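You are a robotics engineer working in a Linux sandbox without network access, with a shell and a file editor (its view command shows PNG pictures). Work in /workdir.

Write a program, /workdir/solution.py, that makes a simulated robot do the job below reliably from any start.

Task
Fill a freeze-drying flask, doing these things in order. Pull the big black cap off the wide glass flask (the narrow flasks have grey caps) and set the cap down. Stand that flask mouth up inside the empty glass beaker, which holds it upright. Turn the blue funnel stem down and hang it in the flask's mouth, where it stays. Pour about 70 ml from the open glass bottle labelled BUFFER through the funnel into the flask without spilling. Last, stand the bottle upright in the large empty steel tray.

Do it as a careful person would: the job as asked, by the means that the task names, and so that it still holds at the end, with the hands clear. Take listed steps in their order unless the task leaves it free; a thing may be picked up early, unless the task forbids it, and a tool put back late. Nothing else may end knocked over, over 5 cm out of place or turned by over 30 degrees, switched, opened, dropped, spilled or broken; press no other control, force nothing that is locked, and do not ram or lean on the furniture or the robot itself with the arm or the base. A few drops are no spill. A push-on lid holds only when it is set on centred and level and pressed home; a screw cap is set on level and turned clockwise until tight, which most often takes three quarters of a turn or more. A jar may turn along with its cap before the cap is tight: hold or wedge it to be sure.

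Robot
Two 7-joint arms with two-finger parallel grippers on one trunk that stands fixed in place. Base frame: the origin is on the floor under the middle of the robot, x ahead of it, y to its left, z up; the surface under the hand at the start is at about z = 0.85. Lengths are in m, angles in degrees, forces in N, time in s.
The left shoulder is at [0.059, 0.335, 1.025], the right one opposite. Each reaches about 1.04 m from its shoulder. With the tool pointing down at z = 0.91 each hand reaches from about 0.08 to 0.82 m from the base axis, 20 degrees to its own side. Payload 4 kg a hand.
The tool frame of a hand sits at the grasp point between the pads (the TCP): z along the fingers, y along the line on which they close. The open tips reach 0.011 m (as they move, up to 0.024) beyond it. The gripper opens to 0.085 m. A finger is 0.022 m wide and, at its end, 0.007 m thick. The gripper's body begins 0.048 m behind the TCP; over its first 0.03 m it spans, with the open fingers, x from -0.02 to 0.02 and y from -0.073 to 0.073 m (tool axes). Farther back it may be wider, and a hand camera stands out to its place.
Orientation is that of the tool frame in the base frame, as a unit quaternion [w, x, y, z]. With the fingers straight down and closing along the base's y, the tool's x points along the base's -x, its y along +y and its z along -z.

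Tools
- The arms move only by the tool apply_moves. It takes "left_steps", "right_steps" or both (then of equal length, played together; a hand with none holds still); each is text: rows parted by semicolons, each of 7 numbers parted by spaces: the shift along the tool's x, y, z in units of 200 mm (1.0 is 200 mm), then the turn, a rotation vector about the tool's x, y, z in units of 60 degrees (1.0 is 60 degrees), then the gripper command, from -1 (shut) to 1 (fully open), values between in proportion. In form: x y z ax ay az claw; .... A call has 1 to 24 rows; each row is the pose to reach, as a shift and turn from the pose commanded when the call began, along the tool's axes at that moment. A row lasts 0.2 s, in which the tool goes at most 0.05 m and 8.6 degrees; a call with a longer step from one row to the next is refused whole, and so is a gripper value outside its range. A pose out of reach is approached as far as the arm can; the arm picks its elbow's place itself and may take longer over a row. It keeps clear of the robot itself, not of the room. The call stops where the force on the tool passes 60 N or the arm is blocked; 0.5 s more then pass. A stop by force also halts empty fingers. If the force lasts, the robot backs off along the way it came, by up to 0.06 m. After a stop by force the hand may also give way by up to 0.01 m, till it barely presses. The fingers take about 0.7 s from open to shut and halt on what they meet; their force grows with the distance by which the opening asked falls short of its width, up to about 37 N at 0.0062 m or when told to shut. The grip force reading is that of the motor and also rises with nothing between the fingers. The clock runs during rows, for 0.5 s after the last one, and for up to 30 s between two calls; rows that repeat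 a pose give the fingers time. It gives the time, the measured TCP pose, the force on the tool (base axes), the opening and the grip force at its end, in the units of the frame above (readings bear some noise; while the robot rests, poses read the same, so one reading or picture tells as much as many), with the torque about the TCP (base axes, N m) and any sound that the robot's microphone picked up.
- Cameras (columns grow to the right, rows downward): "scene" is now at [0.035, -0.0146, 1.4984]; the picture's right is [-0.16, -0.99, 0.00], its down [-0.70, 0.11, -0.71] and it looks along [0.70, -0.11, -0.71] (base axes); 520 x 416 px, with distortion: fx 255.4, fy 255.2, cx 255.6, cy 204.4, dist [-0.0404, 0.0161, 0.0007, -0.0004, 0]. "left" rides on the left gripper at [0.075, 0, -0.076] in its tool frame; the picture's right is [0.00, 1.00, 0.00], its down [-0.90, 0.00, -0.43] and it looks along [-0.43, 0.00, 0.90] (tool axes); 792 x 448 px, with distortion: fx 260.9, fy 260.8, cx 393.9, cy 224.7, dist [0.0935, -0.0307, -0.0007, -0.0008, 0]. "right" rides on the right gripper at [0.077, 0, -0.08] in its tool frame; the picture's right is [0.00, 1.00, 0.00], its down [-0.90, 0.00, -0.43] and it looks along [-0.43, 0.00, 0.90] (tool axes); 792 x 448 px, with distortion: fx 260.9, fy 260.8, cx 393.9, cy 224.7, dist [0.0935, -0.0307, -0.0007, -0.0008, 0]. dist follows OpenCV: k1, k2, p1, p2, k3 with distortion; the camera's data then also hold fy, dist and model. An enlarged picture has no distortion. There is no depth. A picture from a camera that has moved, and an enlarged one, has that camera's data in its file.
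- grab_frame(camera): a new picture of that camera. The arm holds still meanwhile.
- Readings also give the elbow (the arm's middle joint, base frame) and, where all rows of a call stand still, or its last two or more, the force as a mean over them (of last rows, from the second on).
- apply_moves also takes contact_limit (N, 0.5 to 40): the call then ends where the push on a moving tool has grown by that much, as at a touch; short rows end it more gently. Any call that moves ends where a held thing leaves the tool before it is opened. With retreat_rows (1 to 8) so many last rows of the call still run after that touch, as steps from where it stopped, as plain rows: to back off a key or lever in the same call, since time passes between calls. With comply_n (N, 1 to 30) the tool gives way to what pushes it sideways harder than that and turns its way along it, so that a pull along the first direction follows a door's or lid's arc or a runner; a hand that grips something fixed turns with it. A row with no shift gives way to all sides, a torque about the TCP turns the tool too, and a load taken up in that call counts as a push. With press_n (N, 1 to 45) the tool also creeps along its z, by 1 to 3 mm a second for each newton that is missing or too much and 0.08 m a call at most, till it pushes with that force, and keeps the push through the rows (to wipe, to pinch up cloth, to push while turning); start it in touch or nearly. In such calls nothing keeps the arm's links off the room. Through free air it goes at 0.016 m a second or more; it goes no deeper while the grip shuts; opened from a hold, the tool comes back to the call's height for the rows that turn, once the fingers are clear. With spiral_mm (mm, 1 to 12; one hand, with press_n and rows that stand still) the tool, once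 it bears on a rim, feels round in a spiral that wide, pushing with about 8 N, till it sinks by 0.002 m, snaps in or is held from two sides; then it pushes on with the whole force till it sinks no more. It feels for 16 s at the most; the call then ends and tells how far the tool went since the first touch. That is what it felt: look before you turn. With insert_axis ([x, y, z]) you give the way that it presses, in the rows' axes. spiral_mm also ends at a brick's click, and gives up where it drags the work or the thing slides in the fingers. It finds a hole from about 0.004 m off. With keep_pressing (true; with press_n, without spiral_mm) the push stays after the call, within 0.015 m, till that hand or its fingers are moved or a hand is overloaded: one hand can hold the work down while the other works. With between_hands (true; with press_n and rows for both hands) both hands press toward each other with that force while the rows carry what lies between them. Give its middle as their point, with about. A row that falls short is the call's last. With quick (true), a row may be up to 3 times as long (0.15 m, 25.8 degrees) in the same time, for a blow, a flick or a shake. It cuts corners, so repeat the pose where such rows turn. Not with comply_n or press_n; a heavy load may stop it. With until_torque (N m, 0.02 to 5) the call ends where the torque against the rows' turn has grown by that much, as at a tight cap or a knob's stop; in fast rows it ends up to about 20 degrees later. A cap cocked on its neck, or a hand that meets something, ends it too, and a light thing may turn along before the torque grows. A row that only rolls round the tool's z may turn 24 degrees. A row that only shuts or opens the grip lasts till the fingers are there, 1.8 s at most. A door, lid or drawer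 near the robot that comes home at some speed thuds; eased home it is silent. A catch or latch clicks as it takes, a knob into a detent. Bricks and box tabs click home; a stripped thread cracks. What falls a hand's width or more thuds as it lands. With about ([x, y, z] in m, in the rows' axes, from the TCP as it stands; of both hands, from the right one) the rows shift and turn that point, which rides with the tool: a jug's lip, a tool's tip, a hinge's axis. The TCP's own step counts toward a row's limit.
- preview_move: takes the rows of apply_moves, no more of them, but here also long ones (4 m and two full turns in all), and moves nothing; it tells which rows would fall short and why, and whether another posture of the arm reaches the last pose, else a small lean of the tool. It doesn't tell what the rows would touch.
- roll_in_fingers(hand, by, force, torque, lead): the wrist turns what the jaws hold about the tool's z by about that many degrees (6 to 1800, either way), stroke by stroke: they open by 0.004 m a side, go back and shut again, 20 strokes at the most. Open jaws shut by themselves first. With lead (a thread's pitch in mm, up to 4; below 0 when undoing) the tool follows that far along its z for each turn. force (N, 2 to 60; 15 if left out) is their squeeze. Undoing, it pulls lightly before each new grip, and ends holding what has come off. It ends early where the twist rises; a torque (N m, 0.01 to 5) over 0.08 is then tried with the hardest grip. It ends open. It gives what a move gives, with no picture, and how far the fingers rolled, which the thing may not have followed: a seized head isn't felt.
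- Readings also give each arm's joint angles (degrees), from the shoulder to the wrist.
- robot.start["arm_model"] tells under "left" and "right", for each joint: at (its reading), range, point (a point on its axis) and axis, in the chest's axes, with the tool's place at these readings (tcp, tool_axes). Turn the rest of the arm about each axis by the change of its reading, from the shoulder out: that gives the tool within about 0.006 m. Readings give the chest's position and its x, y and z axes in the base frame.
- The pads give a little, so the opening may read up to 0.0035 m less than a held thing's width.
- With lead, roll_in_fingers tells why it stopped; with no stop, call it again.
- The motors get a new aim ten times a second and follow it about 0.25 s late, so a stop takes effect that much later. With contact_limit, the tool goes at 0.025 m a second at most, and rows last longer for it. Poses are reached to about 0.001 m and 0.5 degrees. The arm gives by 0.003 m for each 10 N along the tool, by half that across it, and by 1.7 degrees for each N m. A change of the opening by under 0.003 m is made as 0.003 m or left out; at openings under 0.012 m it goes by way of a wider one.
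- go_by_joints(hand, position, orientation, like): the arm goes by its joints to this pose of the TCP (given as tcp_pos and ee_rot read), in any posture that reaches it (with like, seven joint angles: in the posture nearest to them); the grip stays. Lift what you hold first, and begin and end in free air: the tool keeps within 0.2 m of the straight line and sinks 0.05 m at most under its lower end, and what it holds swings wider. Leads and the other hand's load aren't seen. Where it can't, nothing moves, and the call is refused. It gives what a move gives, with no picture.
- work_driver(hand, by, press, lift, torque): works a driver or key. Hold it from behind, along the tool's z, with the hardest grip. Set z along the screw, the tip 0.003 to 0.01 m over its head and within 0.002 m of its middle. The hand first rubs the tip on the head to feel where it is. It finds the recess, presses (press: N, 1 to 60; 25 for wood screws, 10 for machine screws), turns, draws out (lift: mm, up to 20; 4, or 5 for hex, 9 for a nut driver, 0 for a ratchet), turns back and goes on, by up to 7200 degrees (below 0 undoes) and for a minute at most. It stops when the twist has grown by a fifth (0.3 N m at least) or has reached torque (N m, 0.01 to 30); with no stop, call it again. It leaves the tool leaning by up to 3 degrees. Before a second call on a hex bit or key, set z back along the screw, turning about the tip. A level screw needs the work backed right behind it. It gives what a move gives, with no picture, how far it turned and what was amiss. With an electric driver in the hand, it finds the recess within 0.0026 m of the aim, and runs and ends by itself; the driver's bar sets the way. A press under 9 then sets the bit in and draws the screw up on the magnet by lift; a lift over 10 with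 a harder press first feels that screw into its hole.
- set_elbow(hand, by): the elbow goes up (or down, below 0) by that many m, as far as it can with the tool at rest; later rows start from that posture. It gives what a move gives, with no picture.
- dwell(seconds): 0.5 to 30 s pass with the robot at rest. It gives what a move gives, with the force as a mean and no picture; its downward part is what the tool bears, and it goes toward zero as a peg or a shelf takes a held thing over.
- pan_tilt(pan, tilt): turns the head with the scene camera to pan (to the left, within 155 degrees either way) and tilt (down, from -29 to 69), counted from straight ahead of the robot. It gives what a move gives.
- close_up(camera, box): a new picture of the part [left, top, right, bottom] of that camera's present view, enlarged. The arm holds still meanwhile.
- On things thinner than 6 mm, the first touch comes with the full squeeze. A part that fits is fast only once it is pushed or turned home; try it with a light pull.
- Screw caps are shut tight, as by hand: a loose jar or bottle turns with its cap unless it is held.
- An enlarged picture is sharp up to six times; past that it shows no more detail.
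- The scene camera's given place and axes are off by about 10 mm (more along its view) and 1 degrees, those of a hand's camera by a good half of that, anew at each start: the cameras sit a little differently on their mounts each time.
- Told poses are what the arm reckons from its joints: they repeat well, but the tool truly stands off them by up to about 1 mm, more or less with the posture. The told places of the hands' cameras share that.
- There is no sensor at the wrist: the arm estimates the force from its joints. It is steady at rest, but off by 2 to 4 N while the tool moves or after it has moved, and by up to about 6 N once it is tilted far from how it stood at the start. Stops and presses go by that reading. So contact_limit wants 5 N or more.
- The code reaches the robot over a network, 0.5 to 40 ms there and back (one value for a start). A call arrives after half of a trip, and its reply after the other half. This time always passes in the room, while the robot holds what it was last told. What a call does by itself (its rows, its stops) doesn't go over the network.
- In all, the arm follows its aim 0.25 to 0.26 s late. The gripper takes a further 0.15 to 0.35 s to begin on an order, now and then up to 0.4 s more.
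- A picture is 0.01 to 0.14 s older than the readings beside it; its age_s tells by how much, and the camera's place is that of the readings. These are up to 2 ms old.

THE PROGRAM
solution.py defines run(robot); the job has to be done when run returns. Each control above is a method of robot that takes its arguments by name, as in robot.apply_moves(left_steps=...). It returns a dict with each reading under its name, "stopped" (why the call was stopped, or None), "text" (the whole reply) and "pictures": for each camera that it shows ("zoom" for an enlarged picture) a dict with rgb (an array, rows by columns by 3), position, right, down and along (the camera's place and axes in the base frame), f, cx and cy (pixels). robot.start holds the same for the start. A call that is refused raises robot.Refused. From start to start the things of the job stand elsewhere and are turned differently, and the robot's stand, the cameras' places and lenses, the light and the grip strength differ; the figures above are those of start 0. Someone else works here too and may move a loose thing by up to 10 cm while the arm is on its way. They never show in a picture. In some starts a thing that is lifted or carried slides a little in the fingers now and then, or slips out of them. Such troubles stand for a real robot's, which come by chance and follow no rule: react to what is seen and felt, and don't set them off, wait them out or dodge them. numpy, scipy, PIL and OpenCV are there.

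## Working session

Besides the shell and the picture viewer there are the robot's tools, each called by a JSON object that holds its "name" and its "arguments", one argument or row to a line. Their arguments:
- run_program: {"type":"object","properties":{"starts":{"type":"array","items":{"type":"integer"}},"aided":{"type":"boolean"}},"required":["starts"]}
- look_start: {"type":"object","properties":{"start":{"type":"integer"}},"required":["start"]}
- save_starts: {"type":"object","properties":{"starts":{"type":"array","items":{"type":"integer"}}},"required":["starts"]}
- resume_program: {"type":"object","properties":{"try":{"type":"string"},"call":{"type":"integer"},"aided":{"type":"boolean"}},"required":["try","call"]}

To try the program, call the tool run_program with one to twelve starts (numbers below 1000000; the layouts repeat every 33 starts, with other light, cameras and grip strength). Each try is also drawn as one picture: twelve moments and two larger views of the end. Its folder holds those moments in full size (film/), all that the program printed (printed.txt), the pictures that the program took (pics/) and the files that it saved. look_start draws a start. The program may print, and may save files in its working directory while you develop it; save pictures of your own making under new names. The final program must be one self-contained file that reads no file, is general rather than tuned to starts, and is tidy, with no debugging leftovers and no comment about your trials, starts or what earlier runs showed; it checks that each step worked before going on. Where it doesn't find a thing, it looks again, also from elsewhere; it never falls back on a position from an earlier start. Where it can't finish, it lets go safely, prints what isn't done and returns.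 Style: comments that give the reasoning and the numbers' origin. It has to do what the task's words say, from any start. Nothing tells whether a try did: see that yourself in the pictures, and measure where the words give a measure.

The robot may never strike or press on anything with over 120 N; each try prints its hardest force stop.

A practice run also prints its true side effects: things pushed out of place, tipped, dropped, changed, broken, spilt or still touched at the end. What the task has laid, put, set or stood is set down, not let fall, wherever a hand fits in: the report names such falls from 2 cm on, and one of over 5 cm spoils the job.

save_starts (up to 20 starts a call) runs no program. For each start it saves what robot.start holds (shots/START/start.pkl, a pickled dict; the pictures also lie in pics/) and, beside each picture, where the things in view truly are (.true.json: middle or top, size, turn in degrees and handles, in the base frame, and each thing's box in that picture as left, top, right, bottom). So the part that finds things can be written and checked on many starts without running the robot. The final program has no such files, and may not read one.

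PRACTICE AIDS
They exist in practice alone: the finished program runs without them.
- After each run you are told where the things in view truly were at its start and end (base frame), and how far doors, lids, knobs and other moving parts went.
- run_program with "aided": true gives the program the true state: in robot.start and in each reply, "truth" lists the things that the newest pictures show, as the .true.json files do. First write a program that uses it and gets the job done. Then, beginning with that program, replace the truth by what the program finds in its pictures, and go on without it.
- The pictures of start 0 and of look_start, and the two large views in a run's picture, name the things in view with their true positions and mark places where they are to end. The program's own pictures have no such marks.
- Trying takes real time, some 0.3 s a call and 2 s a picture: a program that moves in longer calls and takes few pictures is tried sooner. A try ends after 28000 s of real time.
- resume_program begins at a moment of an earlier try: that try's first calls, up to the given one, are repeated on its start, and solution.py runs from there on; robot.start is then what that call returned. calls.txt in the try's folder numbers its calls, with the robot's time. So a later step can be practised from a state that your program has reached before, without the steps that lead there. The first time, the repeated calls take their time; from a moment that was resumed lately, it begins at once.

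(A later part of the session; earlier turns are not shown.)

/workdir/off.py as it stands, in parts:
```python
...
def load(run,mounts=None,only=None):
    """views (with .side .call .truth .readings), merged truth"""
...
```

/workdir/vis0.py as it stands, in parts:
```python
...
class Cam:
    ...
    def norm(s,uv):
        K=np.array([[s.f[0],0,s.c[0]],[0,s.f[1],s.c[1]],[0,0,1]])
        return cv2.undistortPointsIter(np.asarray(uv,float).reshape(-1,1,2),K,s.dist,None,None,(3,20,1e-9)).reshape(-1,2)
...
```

View /workdir/runs/014_start0/film.png

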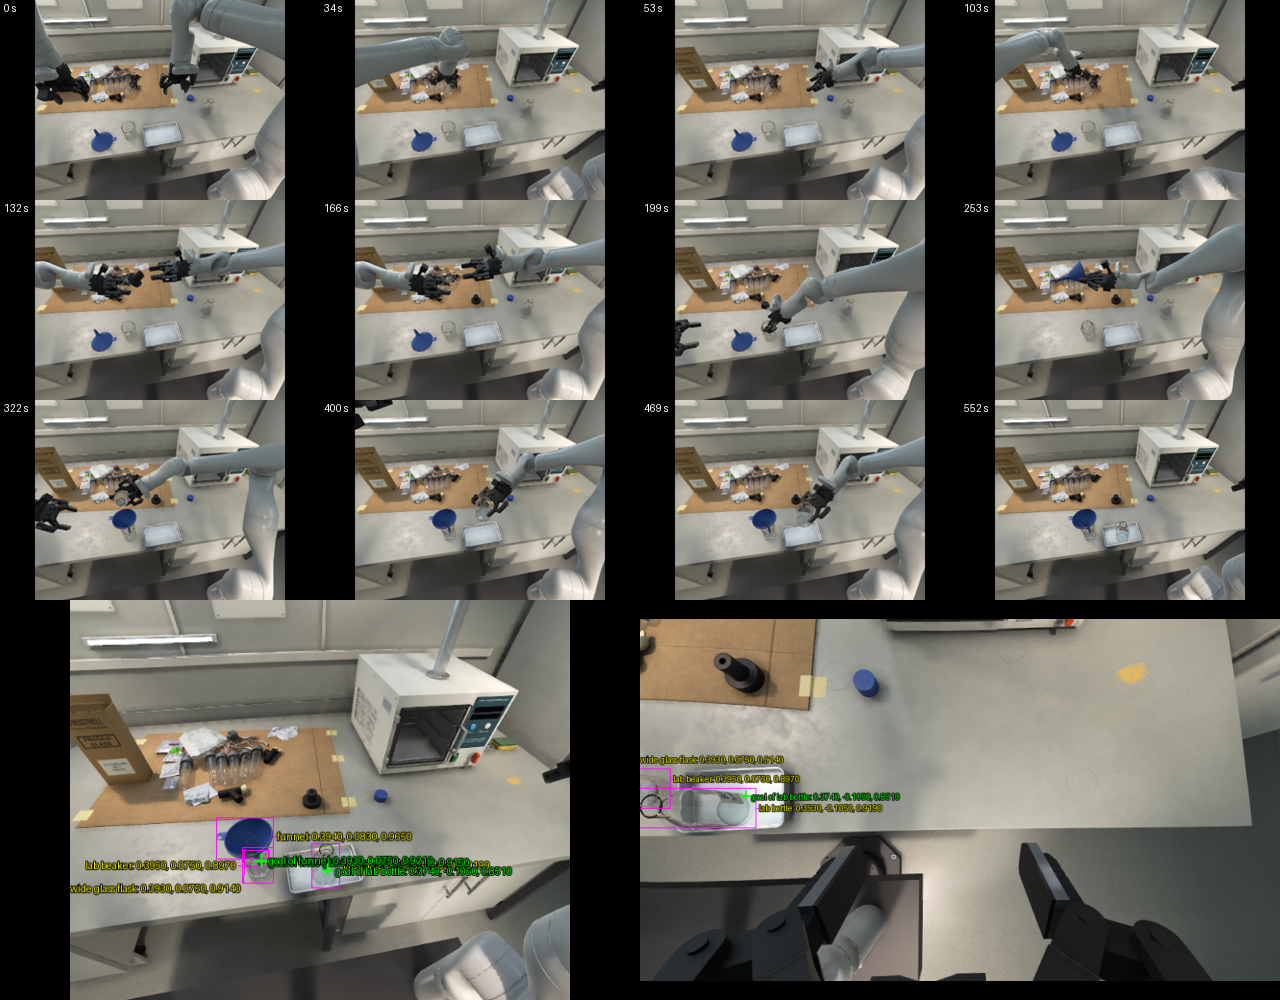

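```bash
cd /workdir && python show.py 014_start0 30 999 -o | awk '{k=$2 $3 $4 $5; if (k!=p) print; p=k}' | cut -c1-150 | head -90
```

```text
   f0 CAPPED_FLASK settle [34] s [0.47 0.34] c [1. 1.] d [-0.3 -0.2 -0.3] 0.3° err [-0.8 -0.4  0.3]
   f1 CAPPED_FLASK settle [36] s [0.41 0.51] c [1. 1.] d [ 1.6 -0.4 -1.6] 0.4° err [ 0.8 -0.9 -1.2]
   f2 CAPPED_FLASK fits [46, 47] s [0.47 0.4 ] c [1.3 0.8] d [ 1.   0.6 -3.4] 5.3° err [ 1.2 -1.7  0.1]
   f3 CAPPED_FLASK fits [49, 50] s [0.36 0.81] c [1.2 1.1] d [ 0.7 -3.8 -3.7] 0.5° err [ 1.9 -5.5 -3.6]
   f4 FLASK fits [54] s [0.45 0.48] c [1.  0.1] d [-1.   3.4  2.8] 0.7° err [ 0.8 -2.1 -0.6]
   f5 CAP fits [54] s [0.69] c [0.6] d [-0.2  1.7  1.2] 1.5° err [-0.1 -2.7 -1.9]
   f6 FLASK fits [66, 67] s [0.54 0.46] c [1.3 0.1] d [-0.   0.5  0.4] 0.4° err [ 0.9 -1.5 -0.4]
   f7 FLASK fits [69, 70] s [0.54 0.47] c [1.3 0.1] d [ 0.1 -0.1 -0.1] 0.2° err [ 0.9 -1.5 -0.4]
   f8 FLASK fits [75, 76] s [0.66 0.56] c [0.9 1. ] d [-0.3 -1.1 -4.4] 4.0° err [-0.2 -3.9 -4.6]
   f9 BEAKER settle [82, 83] s [0.4  0.43] c [2. 1.] d [-0.5  0.1 -0.4] 0.0° err [-1.1 -1.1  0.3]
   f10 FLASK fits [84, 85] s [0.64 0.61] c [0.8 1. ] d [ 2.5  0.8 -0.1] 2.4° err [ 1.5 -4.4 -0.6]
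   f11 BEAKER settle [87, 88] s [0.41 0.24] c [1.8 1. ] d [-0.6 -1.2 -1.2] 0.0° err [-1.7 -2.3 -0.9]
   f12 FLASK fits [87, 88] s [0.56 0.61] c [1. 1.] d [ 0.7  1.1 -3. ] 1.6° err [ 1.1 -3.4 -1.6]
   f13 FLASK see_flask [94, 95] s [0.73] c [2.] d [-3.   4.4  1.6] 0.0° err [-0.7  0.1 -0.3]
   f14 FUNNEL settle [100] s [0.6] c [1.] d [ 1.3 -0.2 -0.4] 0.0° err [-0.   9.6  1.7]
   f15 FUNNEL settle [102] s [0.55] c [1.] d [ 0.1  0.1 -0.2] 0.0° err [0.1 9.7 1.5]
   f16 FUNNEL fits [111, 112] s [0.57] c [1.4] d [0.3 0.7 0.3] 0.4° err [-9.8 -2.  -2.5]
   f17 FUNNEL fits [114, 115] s [0.54] c [1.2] d [-0.  -0.4  0.1] 0.2° err [-9.8 -2.3 -2.4]
   f18 FUNNEL fits [120, 121] s [0.53] c [1.6] d [-0.1  0.6  0.1] 1.8° err [-8.9 -1.6 -3.3]
   f19 BEAKER settle [128, 129] s [0.52 0.52] c [2. 2.] d [-2.7  3.8  0.2] 0.0° err [-2.4 -0.5 -0.7]
   f20 FLASK see_flask [128, 129] s [0.59] c [2.] d [-0.9  1.   0.9] 0.0° err [-1.3  0.5 -0.8]
   f21 FUNNEL fits [128, 129] s [0.5] c [1.6] d [ 4.1 -2.9  1.3] 2.0° err [ -0.2 -11.6  -1.4]
   f22 BEAKER settle [131, 132] s [0.5  0.47] c [2. 2.] d [-0.4 -0.8 -0.1] 0.0° err [-2.8 -1.3 -0.8]
   f23 FLASK see_flask [131, 132] s [0.54] c [2.] d [-0.9  1.1  0.1] 0.0° err [-1.7 -0.2 -1.7]
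   f24 FUNNEL fits [131, 132] s [0.51] c [1.6] d [ 0.5  0.5 -1. ] 0.3° err [ -0.7 -11.3  -1.8]
   f25 FUNNEL see_funnel [138, 139] s [0.54] c [1.9] d [ 1.5 -1.2 -4.1] 3.9° err [-1.9 -9.3 -0.5]
   f26 BOTTLE settle [144] s [0.85 0.46] c [1. 1.] d [ 0.3 -0.8 -0.2] 0.0° err [-0.2 -0.1 -0.4]
   f27 BOTTLE settle [146] s [0.61 0.48] c [1. 1.] d [ 0.5 -0.4  0. ] 0.0° err [ 0.2 -0.5 -0.4]
   f28 BEAKER settle [154, 155] s [0.32 0.36] c [1.3 1.2] d [ 1.7 -2.3 -0.7] 0.0° err [-1.1 -3.6 -1.4]
   f29 FLASK see_flask [154, 155] s [0.12] c [1.5] d [-0.4  1.5  0.3] 0.0° err [ 0.5 -2.1 -2.1]
   f30 FUNNEL see_funnel [154, 155] s [0.46] c [1.6] d [ 0.6 -1.7 -0. ] 0.5° err [ -1.3 -10.9  -0.5]
   f31 BOTTLE fits [154, 155] s [0.63 0.43] c [0.8 0.7] d [1.3 0.4 0.1] 0.2° err [ 1.4  0.  -0.4]
   f32 BOTTLE fits [157, 158] s [0.55 0.37] c [1.  0.7] d [-0.8 -0.2 -0.5] 0.5° err [ 0.5 -0.2  0.3]
   f33 TRAY settle [213] s [0.53] c [1.] d [-1.1  0.1 -0.1] 0.0° err [-1.2  0.4  1.8]
   f34 TRAY settle [215, 216] s [0.34] c [1.1] d [ 0.2 -1.  -0. ] 0.0° err [-1.  -0.6  1.8]
   f39 TRAY settle [227] s [0.49] c [1.] d [-8.1 -1.8 -0.1] 0.0° err [-26.2  -1.2   0.1]
   f40 TRAY settle [229, 230] s [0.38] c [1.4] d [-0.5 -0.   0.1] 0.0° err [-26.8  -1.2   0.1]
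   f45 TRAY settle [238] s [0.56] c [1.] d [0.8 0.  0. ] 0.0° err [-0.8 -0.2  0. ]
   f46 TRAY settle [240, 241] s [0.38] c [1.] d [ 0.2  0.4 -0. ] 0.0° err [-0.6  0.2 -0. ]
   f51 TRAY settle [251] s [0.5] c [1.] d [-3.  -1.9 -0. ] 0.0° err [-20.7  -0.3   0.3]
   f52 TRAY settle [253, 254] s [0.42] c [1.2] d [-3.2 -0.5  0.1] 0.0° err [-23.9  -0.8   0.4]
   f53 BOTTLE fits [253, 254] s [0.43 0.37] c [2. 1.] d [-0.   0.7 -1.1] 0.5° err [ 0.9  0.1 -1.2]
   f54 TRAY settle [264] s [0.54] c [1.] d [ 2.2 -0.   0.7] 0.0° err [-21.6  -0.8   1.1]
   f55 TRAY settle [266, 267] s [0.41] c [1.2] d [0.4 1.  0.1] 0.0° err [-21.2   0.2   1.2]
   f56 BOTTLE fits [266, 267] s [0.51 0.41] c [1.  0.6] d [-1.  -0.4  0.9] 1.4° err [-0.1 -0.4 -0.2]
   f57 BOTTLE settle [273, 274] s [0.55 0.45] c [2. 2.] d [ 1.2  0.1 -0.5] 0.0° err [0.4 0.7 0.5]
```

```bash
cd /workdir && S=400 python show.py 014_start0 -f 33 34 39 40 3 8 10 12 | tail; cp tmp/s.png tmp/s1.png
```

```text
(no output)
```

View /workdir/tmp/s1.png

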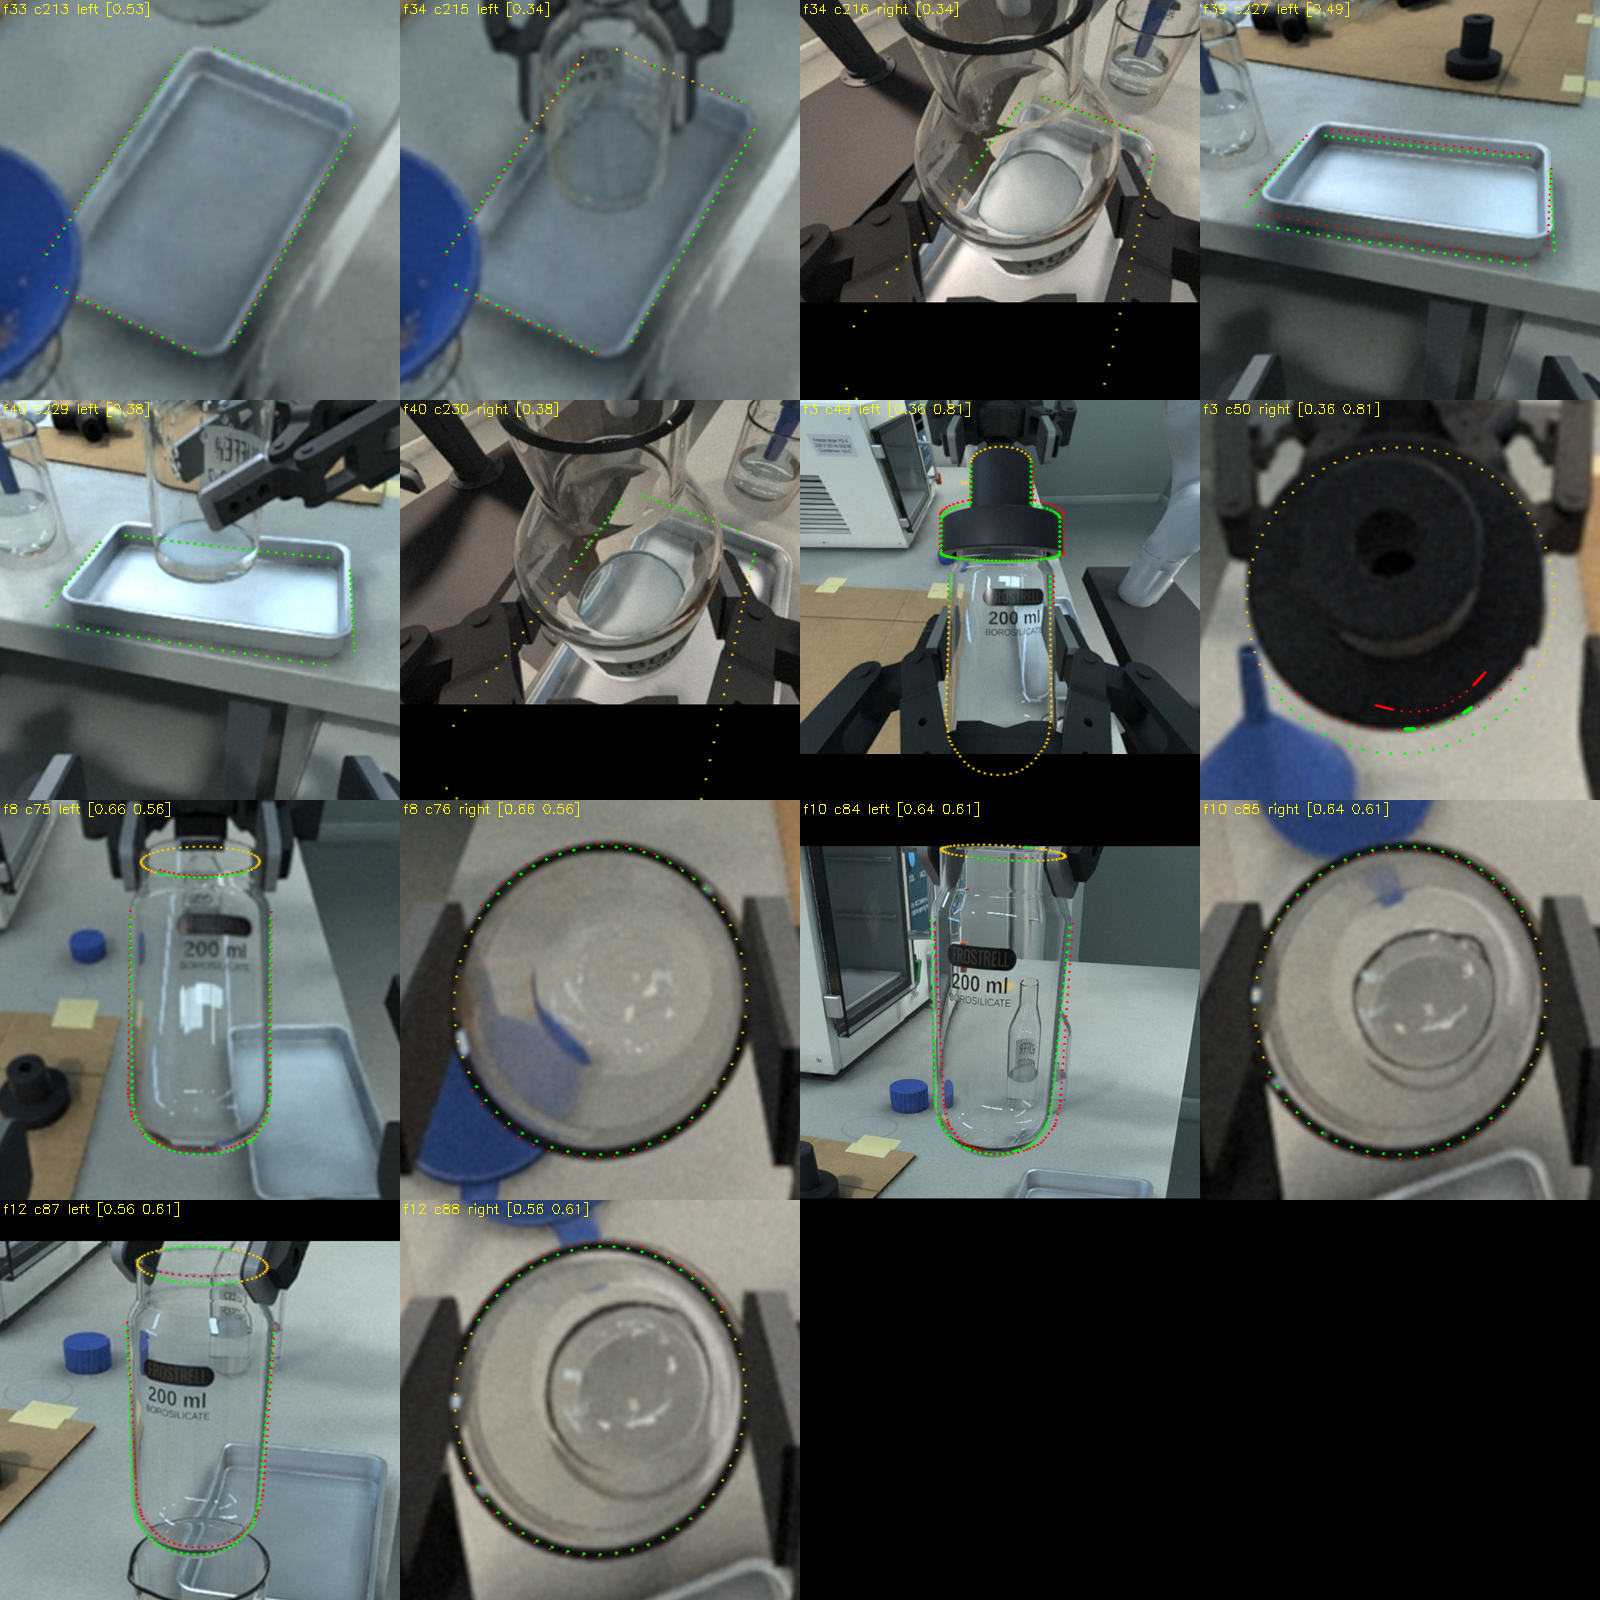

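```bash
cd /workdir && python show.py 014_start2 30 62 | awk '{k=$2 $3 $4 $5; if ($1 !~ /^f/ || k!=p) print; p=k}' | cut -c1-150 | head -50;  python show.py 014_start2 63 999 -o | awk '{k=$2 $3 $4 $5; if (k!=p) print; p=k}' | cut -c1-150 | head -50; echo; python show.py 014_start1 30 999 -o | awk '{k=$2 $3 $4 $5; if (k!=p) print; p=k}' | cut -c1-150 | head -50
```

```text
31 go_by r t79 [ 0.301 -0.56   1.22 ] g0.0851 F [ 1  1 -1]  
32 go_by l t103 [0.653 0.046 1.057] g0.0851 F [-2  0  2]  
33 apply l t104 [0.653 0.047 1.057] g0.0764 F [-2  0  1]  
   f0 CAPPED_FLASK settle [34] s [0.5  0.43] c [1. 1.] d [-0.5 -0.1 -1.1] 0.1° err [-1.3  0.2 -0.8]
35 apply l t106 [0.687 0.03  0.953] g0.0764 F [-3  0 -1]  
   f1 CAPPED_FLASK settle [36] s [0.35 0.58] c [1. 1.] d [ 1.6 -0.7 -0.5] 0.1° err [ 0.3 -0.5 -1.3]
37 apply l t108 [0.686 0.03  1.042] g0.0764 F [-3  0  0]  
38 go_by l t110 [0.575 0.41  1.174] g0.0764 F [-1  0 -1]  
39 go_by l t113 [0.3  0.56 1.22] g0.0764 F [0 1 1]  
40 go_by l t116 [0.329 0.32  1.154] g0.0764 F [0 0 2]  
42 go_by l t118 [0.372 0.148 1.135] g0.0764 F [-3 -1  0]  
44 go_by l t123 [0.626 0.296 1.061] g0.0764 F [-2  2 -1]  
46 go_by l t127 [0.684 0.176 1.108] g0.0764 F [ 0  0 -2]  
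48 go_by l t132 [0.538 0.185 1.063] g0.0764 F [-2  1  0]  
50 go_by l t135 [0.685 0.153 1.198] g0.0764 F [-1  3 -1]  
51 go_by l t138 [0.603 0.081 1.092] g0.0764 F [-3 -2  0]  
53 go_by l t146 [0.755 0.336 1.441] g0.0764 F [-4  1  0]  
54 go_by l t151 [0.299 0.56  1.22 ] g0.0764 F [-1 -2  0]  
55 go_by l t155 [0.653 0.046 1.056] g0.0764 F [-1  1  1]  
56 apply l t156 [0.653 0.047 1.056] g0.0764 F [-1  1  1]  
   f6 CAPPED_FLASK settle [57] s [0.51 0.44] c [1. 1.] d [ 0.  -0.1 -1.3] 0.5° err [-0.9 -0.1 -2.2]
58 apply l t158 [0.687 0.031 0.952] g0.0764 F [-2  0 -1]  
   f7 CAPPED_FLASK settle [59] s [0.45 0.59] c [1. 1.] d [ 1.   0.7 -1.2] 0.6° err [ 0.1  0.6 -3.5]
60 apply l t161 [0.71  0.02  0.884] g0.0764 F [-1  2  1]  
61 apply l t163 [0.709 0.02  0.884] g0.0581 F [ 0  3 -1]  
62 apply l t164 [0.71  0.02  0.914] g0.0581 F [-2  1 -2]  
   f8 CAPPED_FLASK fits [69, 70] s [0.57 0.46] c [1.  0.4] d [-0.2  3.1  1. ] 0.8° err [ 0.3  0.7 -1.2]
   f9 CAPPED_FLASK fits [72, 73] s [0.59 0.06] c [1.1 1.1] d [0.3 0.9 0.9] 0.4° err [ 0.5  1.6 -0.2]
   f10 FLASK fits [77] s [0.41 0.36] c [1.  0.1] d [-0.2 -3.8 -2. ] 1.7° err [ 0.3 -2.1 -2.1]
   f11 CAP fits [77] s [0.66] c [0.6] d [-0.3 -1.3  0.1] 1.5° err [ 0.3 -1.7 -1.5]
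   f12 FLASK fits [90, 91] s [0.48 0.43] c [1.3 0.1] d [0.  1.8 1. ] 0.2° err [ 0.4 -0.3 -1.1]
   f13 FLASK fits [93, 94] s [0.48 0.47] c [1.3 0.1] d [-0.1 -0.2 -0.2] 0.2° err [ 0.4 -0.5 -1.3]
   f14 FLASK fits [99, 100] s [0.59 0.57] c [1.1 1. ] d [ 0.6 -0.9 -6.7] 5.1° err [ 0.3 -3.8 -4.2]
   f15 BEAKER settle [106, 107] s [0.44 0.46] c [2. 1.] d [ 0.6 -0.5  0.3] 0.0° err [-1.2 -0.8 -0.5]
   f16 FLASK fits [108, 109] s [0.9  0.63] c [0.6 1. ] d [-0.5  2.5  1. ] 1.8° err [-0.3 -2.7 -1.2]
   f17 BEAKER settle [111, 112] s [0.42 0.29] c [2. 1.] d [-1.8 -1.7 -0.9] 0.0° err [-3.1 -2.6 -1.4]
   f18 FLASK fits [111, 112] s [0.67 0.57] c [0.9 1. ] d [-0.3 -2.1 -0.9] 2.2° err [-0.7 -4.5 -2.5]
   f19 FLASK see_flask [118, 119] s [0.52] c [2.] d [-0.6  3.7 -0.5] 0.0° err [-0.7 -3.9 -2.9]
   f20 FUNNEL settle [123] s [0.61] c [1.] d [ 1.  -0.6 -0. ] 0.0° err [11.   1.9  1. ]
   f21 FUNNEL settle [125] s [0.56] c [1.] d [-0.3 -0.3 -0.1] 0.0° err [10.7  1.6  0.9]
   f22 FUNNEL fits [134, 135] s [0.58] c [1.3] d [0.2 0.4 0.4] 0.5° err [ -2.4   1.1 -11.4]
   f23 FUNNEL fits [137, 138] s [0.56] c [1.2] d [0.3 0.1 0.5] 0.4° err [ -2.    1.2 -10.9]
   f24 FUNNEL fits [143, 144] s [0.54] c [1.6] d [ 0.9 -0.1 -0.7] 2.6° err [ -1.9   1.1 -10.5]
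   f25 BEAKER settle [151, 152] s [0.53 0.5 ] c [2. 2.] d [-0.3  6.9  0.2] 0.0° err [-1.4 -0.7 -1.2]
   f26 FLASK see_flask [151, 152] s [0.64] c [2.] d [-0.4  1.5  0.9] 0.0° err [-0.8  0.9 -1.3]
   f27 FUNNEL fits [151, 152] s [0.53] c [1.5] d [-1.4  1.5  0.1] 0.5° err [ 1.4 -9.3 -1.7]
   f28 BEAKER settle [154, 155] s [0.51 0.47] c [2. 2.] d [ 0.2 -0.4  0.2] 0.0° err [-1.2 -1.  -1. ]
   f29 FLASK see_flask [154, 155] s [0.63] c [2.] d [-0.3  1.8  0.8] 0.0° err [-0.5  0.8 -1.2]
   f30 FUNNEL fits [154, 155] s [0.53] c [1.6] d [-0.2  0.2  0.2] 0.2° err [ 0.7 -9.6 -1.2]
   f31 FUNNEL see_funnel [161, 162] s [0.55] c [2.] d [-1.4  0.2 -4.1] 3.8° err [ 0.7 -9.4 -1.2]
   f32 BOTTLE settle [166] s [0.84 0.48] c [1. 1.] d [-0.5 -0.5 -0. ] 0.0° err [-0.6  0.1 -0.4]
   f33 BOTTLE settle [168] s [0.59 0.47] c [1. 1.] d [-0.1 -0.5 -0.1] 0.0° err [-0.6 -0.4 -0.5]
   f34 BEAKER settle [176, 177] s [0.39 0.36] c [1.4 1. ] d [-0.1 -0.2 -0. ] 0.0° err [-1.3 -1.3 -1. ]
   f35 FLASK see_flask [176, 177] s [0.15] c [1.6] d [-0.3 -0.5  0. ] 0.0° err [-0.5 -1.8 -2. ]
   f36 FUNNEL see_funnel [176, 177] s [0.51] c [1.7] d [ 0.4  0.1 -0.1] 0.7° err [ 1.1 -9.3 -1.3]
   f37 BOTTLE fits [176, 177] s [0.52 0.39] c [1.  0.6] d [-0.1  0.8 -0.1] 0.5° err [ 0.6  0.6 -0.7]
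   f38 BOTTLE fits [179, 180] s [0.53 0.44] c [1.4 0.8] d [-0.3 -0.3  0.4] 1.0° err [ 0.9 -0.4  0. ]
   f39 TRAY settle [232] s [0.74] c [1.] d [-0.7  0.4 -0. ] 0.0° err [-0.5  1.7 -0.3]
   f40 TRAY settle [234, 235] s [0.49] c [1.1] d [0.2 0.8 0. ] 0.0° err [-0.3  2.5 -0.3]
   f41 BOTTLE fits [234, 235] s [0.35 0.4 ] c [1.  0.6] d [ 0.6  0.  -0.6] 0.2° err [ 0.7 -0.1 -0.8]
   f42 BOTTLE settle [241, 242] s [0.7  0.47] c [1.9 2. ] d [-0.4  0.4 -0.9] 0.0° err [ 0.2  0.2 -0.8]

   f0 CAPPED_FLASK settle [35] s [0.5  0.41] c [1. 1.] d [-0.7 -0.7 -0.9] 0.8° err [-0.8  1.1 -0.8]
   f1 CAPPED_FLASK settle [37] s [0.42 0.52] c [1. 1.] d [ 0.5 -0.3 -1.5] 0.1° err [-0.2  0.8 -2.3]
   f2 CAPPED_FLASK fits [47, 48] s [0.46 0.47] c [1.1 0.6] d [-0.3  0.5  1.1] 1.3° err [-1.  -0.4  0.1]
   f3 CAPPED_FLASK fits [50, 51] s [0.57 0.33] c [1.2 1.1] d [-0.5 -3.5 -3. ] 3.4° err [-1.5 -3.9 -2.9]
   f4 FLASK fits [55] s [0.39 0.56] c [1.  0.1] d [0.7 3.3 2.5] 3.9° err [-0.7 -0.5 -0.4]
   f5 CAP fits [55] s [0.59] c [0.6] d [-0.  -0.7 -0.4] 3.9° err [-0.2 -0.2  0.3]
   f6 FLASK fits [67, 68] s [0.49 0.63] c [1.3 0.1] d [ 0.2  0.  -0.1] 0.3° err [-0.5 -0.5 -0.6]
   f7 FLASK fits [70, 71] s [0.51 0.56] c [1.3 0.1] d [-0.1 -0.1  0. ] 0.2° err [-0.6 -0.6 -0.6]
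   f8 FLASK fits [76, 77] s [0.59 0.57] c [1.1 1. ] d [-0.  -2.1 -4.9] 4.8° err [-0.9 -3.8 -4. ]
   f9 BEAKER settle [83, 84] s [0.43 0.37] c [2. 1.] d [-0.3 -1.2  0.3] 0.0° err [-2.3  0.3 -0.4]
   f10 FLASK fits [85, 86] s [0.67 0.6 ] c [0.8 1. ] d [ 1.2 -2.7 -0.1] 3.3° err [-0.9 -8.3 -1.9]
   f11 BEAKER settle [88, 89] s [0.47 0.38] c [2. 1.] d [ 0.4 -1.7 -1.4] 0.0° err [-1.9 -1.5 -1.7]
   f12 FLASK fits [88, 89] s [0.66 0.54] c [0.8 1. ] d [ 0.7  2.1 -0. ] 2.4° err [-0.7 -5.7 -2.4]
   f13 FLASK see_flask [95, 96] s [0.51] c [2.] d [-0.7  5.2  0.6] 0.0° err [-0.6 -4.2 -2.1]
   f14 FUNNEL settle [101] s [0.6] c [1.] d [-0.4  0.3  0. ] 0.0° err [-6.4 -7.1  1.1]
   f15 FUNNEL settle [103] s [0.56] c [1.] d [-0.4  0.2 -0.1] 0.0° err [-6.9 -6.9  1. ]
   f16 FUNNEL fits [112, 113] s [0.56] c [1.3] d [-0.2  0.7 -0.8] 0.9° err [-7.8 -0.8  5.3]
   f17 FUNNEL fits [115, 116] s [0.54] c [1.1] d [0.1 0.2 0.5] 0.6° err [-7.7 -0.6  5.8]
   f18 FUNNEL fits [121, 122] s [0.5] c [1.6] d [-0.1 -0.2 -1.2] 1.3° err [-6.8 -0.7  5.7]
   f19 BEAKER settle [128, 129] s [0.47 0.5 ] c [2. 2.] d [-0.   7.7  0.3] 0.0° err [-0.9  0.3 -1.4]
   f20 FLASK see_flask [128, 129] s [0.47] c [2.] d [-1.3  1.   0.1] 0.0° err [-1.3 -0.7 -2.3]
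   f21 FUNNEL fits [128, 129] s [0.46] c [1.5] d [-1.4 -0.8 -0. ] 0.5° err [-10.   -2.2  -0.9]
   f22 BEAKER settle [131, 132] s [0.4  0.52] c [2. 2.] d [0.6 0.3 0.1] 0.0° err [-0.3  0.5 -1.3]
   f23 FLASK see_flask [131, 132] s [0.45] c [2.] d [-1.9  1.  -0.1] 0.0° err [-1.2 -0.5 -2.4]
   f24 FUNNEL fits [131, 132] s [0.45] c [1.5] d [-0.7  0.3 -0.2] 0.4° err [-9.9 -1.  -1. ]
   f25 FUNNEL see_funnel [138, 139] s [0.51] c [2.] d [-0.5 -0.1 -3.1] 2.0° err [-9.3 -1.  -1.8]
   f26 BOTTLE settle [143] s [0.81 0.46] c [1. 1.] d [-0.2 -0.5 -0.1] 0.0° err [-0.4 -0.3 -0.8]
   f27 BOTTLE settle [145] s [0.44 0.45] c [1. 1.] d [-0.2  0.   0.2] 0.0° err [-0.6 -0.2 -0.7]
   f28 BEAKER settle [152, 153] s [0.38 0.47] c [1.3 1. ] d [-1.2 -1.5  0.1] 0.0° err [-1.5 -0.9 -1.2]
   f29 FLASK see_flask [152, 153] s [0.2] c [1.6] d [-1.1 -0.3  0.1] 0.0° err [-1.6 -3.3 -2.1]
   f30 FUNNEL see_funnel [152, 153] s [0.52] c [1.6] d [-1.4 -1.7  0.5] 2.1° err [-10.7  -2.7  -1.3]
   f31 BOTTLE fits [152, 153] s [0.13 0.3 ] c [0.9 0.5] d [-0.1 -3.4 -2.2] 0.4° err [ 0.5 -4.2 25.3]
   f107 BOTTLE fits [155, 156] s [0.79 0.49] c [1.  0.5] d [-0.8  0.2  0.3] 0.5° err [-1.1  0.2 -0.4]
   f108 TRAY settle [208] s [0.71] c [1.] d [ 1.1  0.2 -0. ] 0.0° err [ 0.1  1.3 -0.3]
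   f109 TRAY settle [210, 211] s [0.44] c [1.2] d [-0.5  0.4  0.3] 0.0° err [-0.4  1.8  0. ]
   f110 BOTTLE fits [210, 211] s [0.69 0.29] c [1.3 0.6] d [ 0.2 -0.8 -0.5] 0.6° err [-1.3 -1.  -0.9]
   f111 BOTTLE settle [217, 218] s [0.72 0.43] c [2. 2.] d [ 0.9  0.8 -0.4] 0.0° err [-0.5 -0.1 -0.6]
```

```bash
cd /workdir && cat > hold.py <<'E'
"""hold.py runs: in-hand slides, drops and moved things according to the truth"""
import sys,pickle,numpy as np,glob
from scipy.spatial.transform import Rotation as Ro
np.set_printoptions(precision=0,suppress=True)
N=['wide glass flask','black flask cap','funnel','lab bottle','lab beaker','steel instrument tray']
for run in sys.argv[1:]:
    L=pickle.load(open(f'{run}/log.pkl','rb')); last={}; out=[]; r0=None
    for i,e in enumerate(L,1):
        r=e['reply']
        if 'left_tcp_pos' in r: r0=r
        if r0 is None: continue
        for t in r.get('truth') or []:
            if t['name'] in N and 'centre' in t:
                c=np.array(t['centre']); st={'w':c}
                for s in('left','right'):
                    w,x,y,z=r0[s+'_ee_rot']; loc=Ro.from_quat([x,y,z,w]).inv().apply(c-r0[s+'_tcp_pos'])
                    if r0[s+'_grasp_force']>10 and np.linalg.norm(loc)<.11: st[s]=loc
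                p=last.get(t['name'])
                if p:
                    hs=[s for s in('left','right') if s in st and s in p[0]]
                    if hs:
                        d=min(((st[s]-p[0][s])*1000 for s in hs),key=np.linalg.norm)
                        if np.linalg.norm(d)>3.5: out.append(f"{p[1]}-{i} {t['name'][-6:]} slid {hs[0][0]}{d} g{p[2][hs[0]+'_finger_gap']}>{r0[hs[0]+'_finger_gap']} tilt{t['tilt']}")
                    elif np.linalg.norm(c-p[0]['w'])>.008 and len(st)==1: out.append(f"{p[1]}-{i} {t['name'][-6:]} {'MOVED' if len(p[0])==1 else 'LEFT HAND'} {p[0]['w']*1000}>{c*1000} tilt{t['tilt']}")
                last[t['name']]=(st,i,r0)
    print(run[5:],*out,sep='\n   ')
E
python hold.py runs/013* runs/014*; python - <<'E'
import pickle
L=pickle.load(open('runs/014_start0/log.pkl','rb'))
for i in (54,75,84,95,138):
    print(i,[t for t in L[i-1]['reply']['truth'] if t['name'] in('wide glass flask','black flask cap','lab beaker')])
E
```

```text
013_start0
   90-91 beaker slid r[ 6. -1. -9.] g0.0508>0.0508 tilt1
   105-106 funnel slid l[ 1.  2. 32.] g0.018>0.0151 tilt1
   106-107 funnel slid l[-0. -1.  6.] g0.0151>0.0148 tilt54
014_start0
   39-40 sk cap slid l[-2.  0.  3.] g0.058>0.058 tilt89
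   41-42 sk cap slid l[-6.  0.  5.] g0.058>0.058 tilt46
   90-91 beaker slid r[ 7. -1. -9.] g0.0504>0.0504 tilt0
   125-126 funnel slid r[-4.  1. -1.] g0.0068>0.0061 tilt177
   255-256 t tray slid r[ 28.   0. -14.] g0.0695>0.0695 tilt0
   267-268 t tray slid r[ 1. -6.  1.] g0.0695>0.0695 tilt0
   268-269 t tray slid r[ 29.   3. -14.] g0.0695>0.0695 tilt0
   269-270 t tray slid r[11. -0. -6.] g0.0695>0.0695 tilt0
014_start1
   91-92 beaker slid r[ 6.  0. -8.] g0.0508>0.0508 tilt2
   147-148 bottle slid r[-26.  -0.  12.] g0.068>0.0676 tilt1
   213-214 t tray slid r[12.  0. -5.] g0.0672>0.0672 tilt0
014_start2
   96-97  flask slid r[-3.  1.  2.] g0.0528>0.0505 tilt38
   114-115 beaker slid r[ 7.  0. -8.] g0.0505>0.0505 tilt2
   236-237 t tray slid r[ 30.   0. -13.] g0.0692>0.0692 tilt0
   237-238 t tray slid r[10.  0. -6.] g0.0692>0.0692 tilt0
54 [{'name': 'wide glass flask', 'centre': [0.48, 0.05, 1.137], 'size': [0.059, 0.059, 0.119], 'yaw': 174.0, 'tilt': 46, 'foot_top_z': [1.072, 1.203]}, {'name': 'lab beaker', 'centre': [0.397, 0.073, 0.897], 'size': [0.075, 0.071, 0.095], 'yaw': -139.0, 'tilt': 0, 'foot_top_z': [0.85, 0.945]}, {'name': 'black flask cap', 'centre': [0.481, -0.031, 1.215], 'size': [0.069, 0.069, 0.054], 'yaw': 174.0, 'tilt': 46, 'foot_top_z': [1.168, 1.262]}]
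75 [{'name': 'wide glass flask', 'centre': [0.481, 0.052, 1.136], 'size': [0.059, 0.059, 0.119], 'yaw': 174.0, 'tilt': 46, 'foot_top_z': [1.07, 1.201]}, {'name': 'lab beaker', 'centre': [0.397, 0.073, 0.897], 'size': [0.075, 0.071, 0.095], 'yaw': -139.0, 'tilt': 0, 'foot_top_z': [0.85, 0.945]}, {'name': 'black flask cap', 'centre': [0.643, -0.113, 0.881], 'size': [0.069, 0.069, 0.054], 'yaw': 136.0, 'tilt': 0, 'foot_top_z': [0.854, 0.908]}]
84 [{'name': 'wide glass flask', 'centre': [0.397, 0.077, 1.084], 'size': [0.059, 0.059, 0.119], 'yaw': 157.0, 'tilt': 5, 'foot_top_z': [1.022, 1.146]}, {'name': 'lab beaker', 'centre': [0.397, 0.073, 0.897], 'size': [0.075, 0.071, 0.095], 'yaw': -139.0, 'tilt': 0, 'foot_top_z': [0.85, 0.945]}, {'name': 'black flask cap', 'centre': [0.643, -0.113, 0.881], 'size': [0.069, 0.069, 0.054], 'yaw': 136.0, 'tilt': 0, 'foot_top_z': [0.854, 0.908]}]
95 [{'name': 'wide glass flask', 'centre': [0.393, 0.075, 0.914], 'size': [0.059, 0.059, 0.119], 'yaw': 155.0, 'tilt': 0, 'foot_top_z': [0.854, 0.973]}, {'name': 'lab beaker', 'centre': [0.395, 0.075, 0.897], 'size': [0.075, 0.071, 0.095], 'yaw': -141.0, 'tilt': 0, 'foot_top_z': [0.85, 0.945]}, {'name': 'black flask cap', 'centre': [0.643, -0.113, 0.881], 'size': [0.069, 0.069, 0.054], 'yaw': 136.0, 'tilt': 0, 'foot_top_z': [0.854, 0.908]}]
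138 [{'name': 'wide glass flask', 'centre': [0.393, 0.075, 0.914], 'size': [0.059, 0.059, 0.119], 'yaw': 155.0, 'tilt': 0, 'foot_top_z': [0.854, 0.973]}, {'name': 'lab beaker', 'centre': [0.395, 0.075, 0.897], 'size': [0.075, 0.071, 0.095], 'yaw': -141.0, 'tilt': 0, 'foot_top_z': [0.85, 0.945]}, {'name': 'black flask cap', 'centre': [0.643, -0.113, 0.881], 'size': [0.069, 0.069, 0.054], 'yaw': 136.0, 'tilt': 0, 'foot_top_z': [0.854, 0.908]}]
```

```bash
cd /workdir && python - <<'E'
import pickle,cv2,numpy as np
rows=[]
for run in('014_start0','014_start1','014_start2'):
    L=pickle.load(open(f'runs/{run}/log.pkl','rb'))
    Z=[(i,cv2.imdecode(e['pictures']['zoom']['rgb'],1)[...,::-1]) for i,e in enumerate(L,1) if e['call']=='close_up' and i>140]
    print(run,[i for i,_ in Z],Z[0][1].shape,L[Z[0][0]-1]['kw'],L[Z[0][0]-1]['pictures']['zoom']['f'])
    sel=[0,7,8,9,10,13]
    rows.append(np.hstack([cv2.resize(Z[k][1],(300,300),interpolation=cv2.INTER_AREA) for k in sel]))
    f=lambda k:cv2.GaussianBlur(np.log(Z[k][1].astype(np.float32).mean(2)+12),(0,0),1.5)
    rows.append(np.hstack([cv2.cvtColor(cv2.resize(np.clip(128+400*(f(k)-f(0)),0,255).astype(np.uint8),(300,300),interpolation=cv2.INTER_AREA),cv2.COLOR_GRAY2BGR) for k in [1]+sel[1:]]))
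cv2.imwrite('tmp/s.png',np.vstack(rows))
E
```

```text
014_start0 [159, 162, 165, 168, 173, 176, 179, 182, 187, 190, 193, 196, 200, 203] (447, 792, 3) {'camera': 'left', 'box': [360, 134, 433, 207]} 1618.2
014_start1 [157, 160, 163, 166, 171, 174, 177, 180, 185, 188, 191, 194, 198, 201] (447, 792, 3) {'camera': 'left', 'box': [358, 134, 432, 209]} 1574.2
014_start2 [181, 184, 187, 190, 195, 198, 201, 204, 209, 212, 215, 218, 222, 225] (447, 792, 3) {'camera': 'left', 'box': [364, 138, 426, 200]} 1904.6
```

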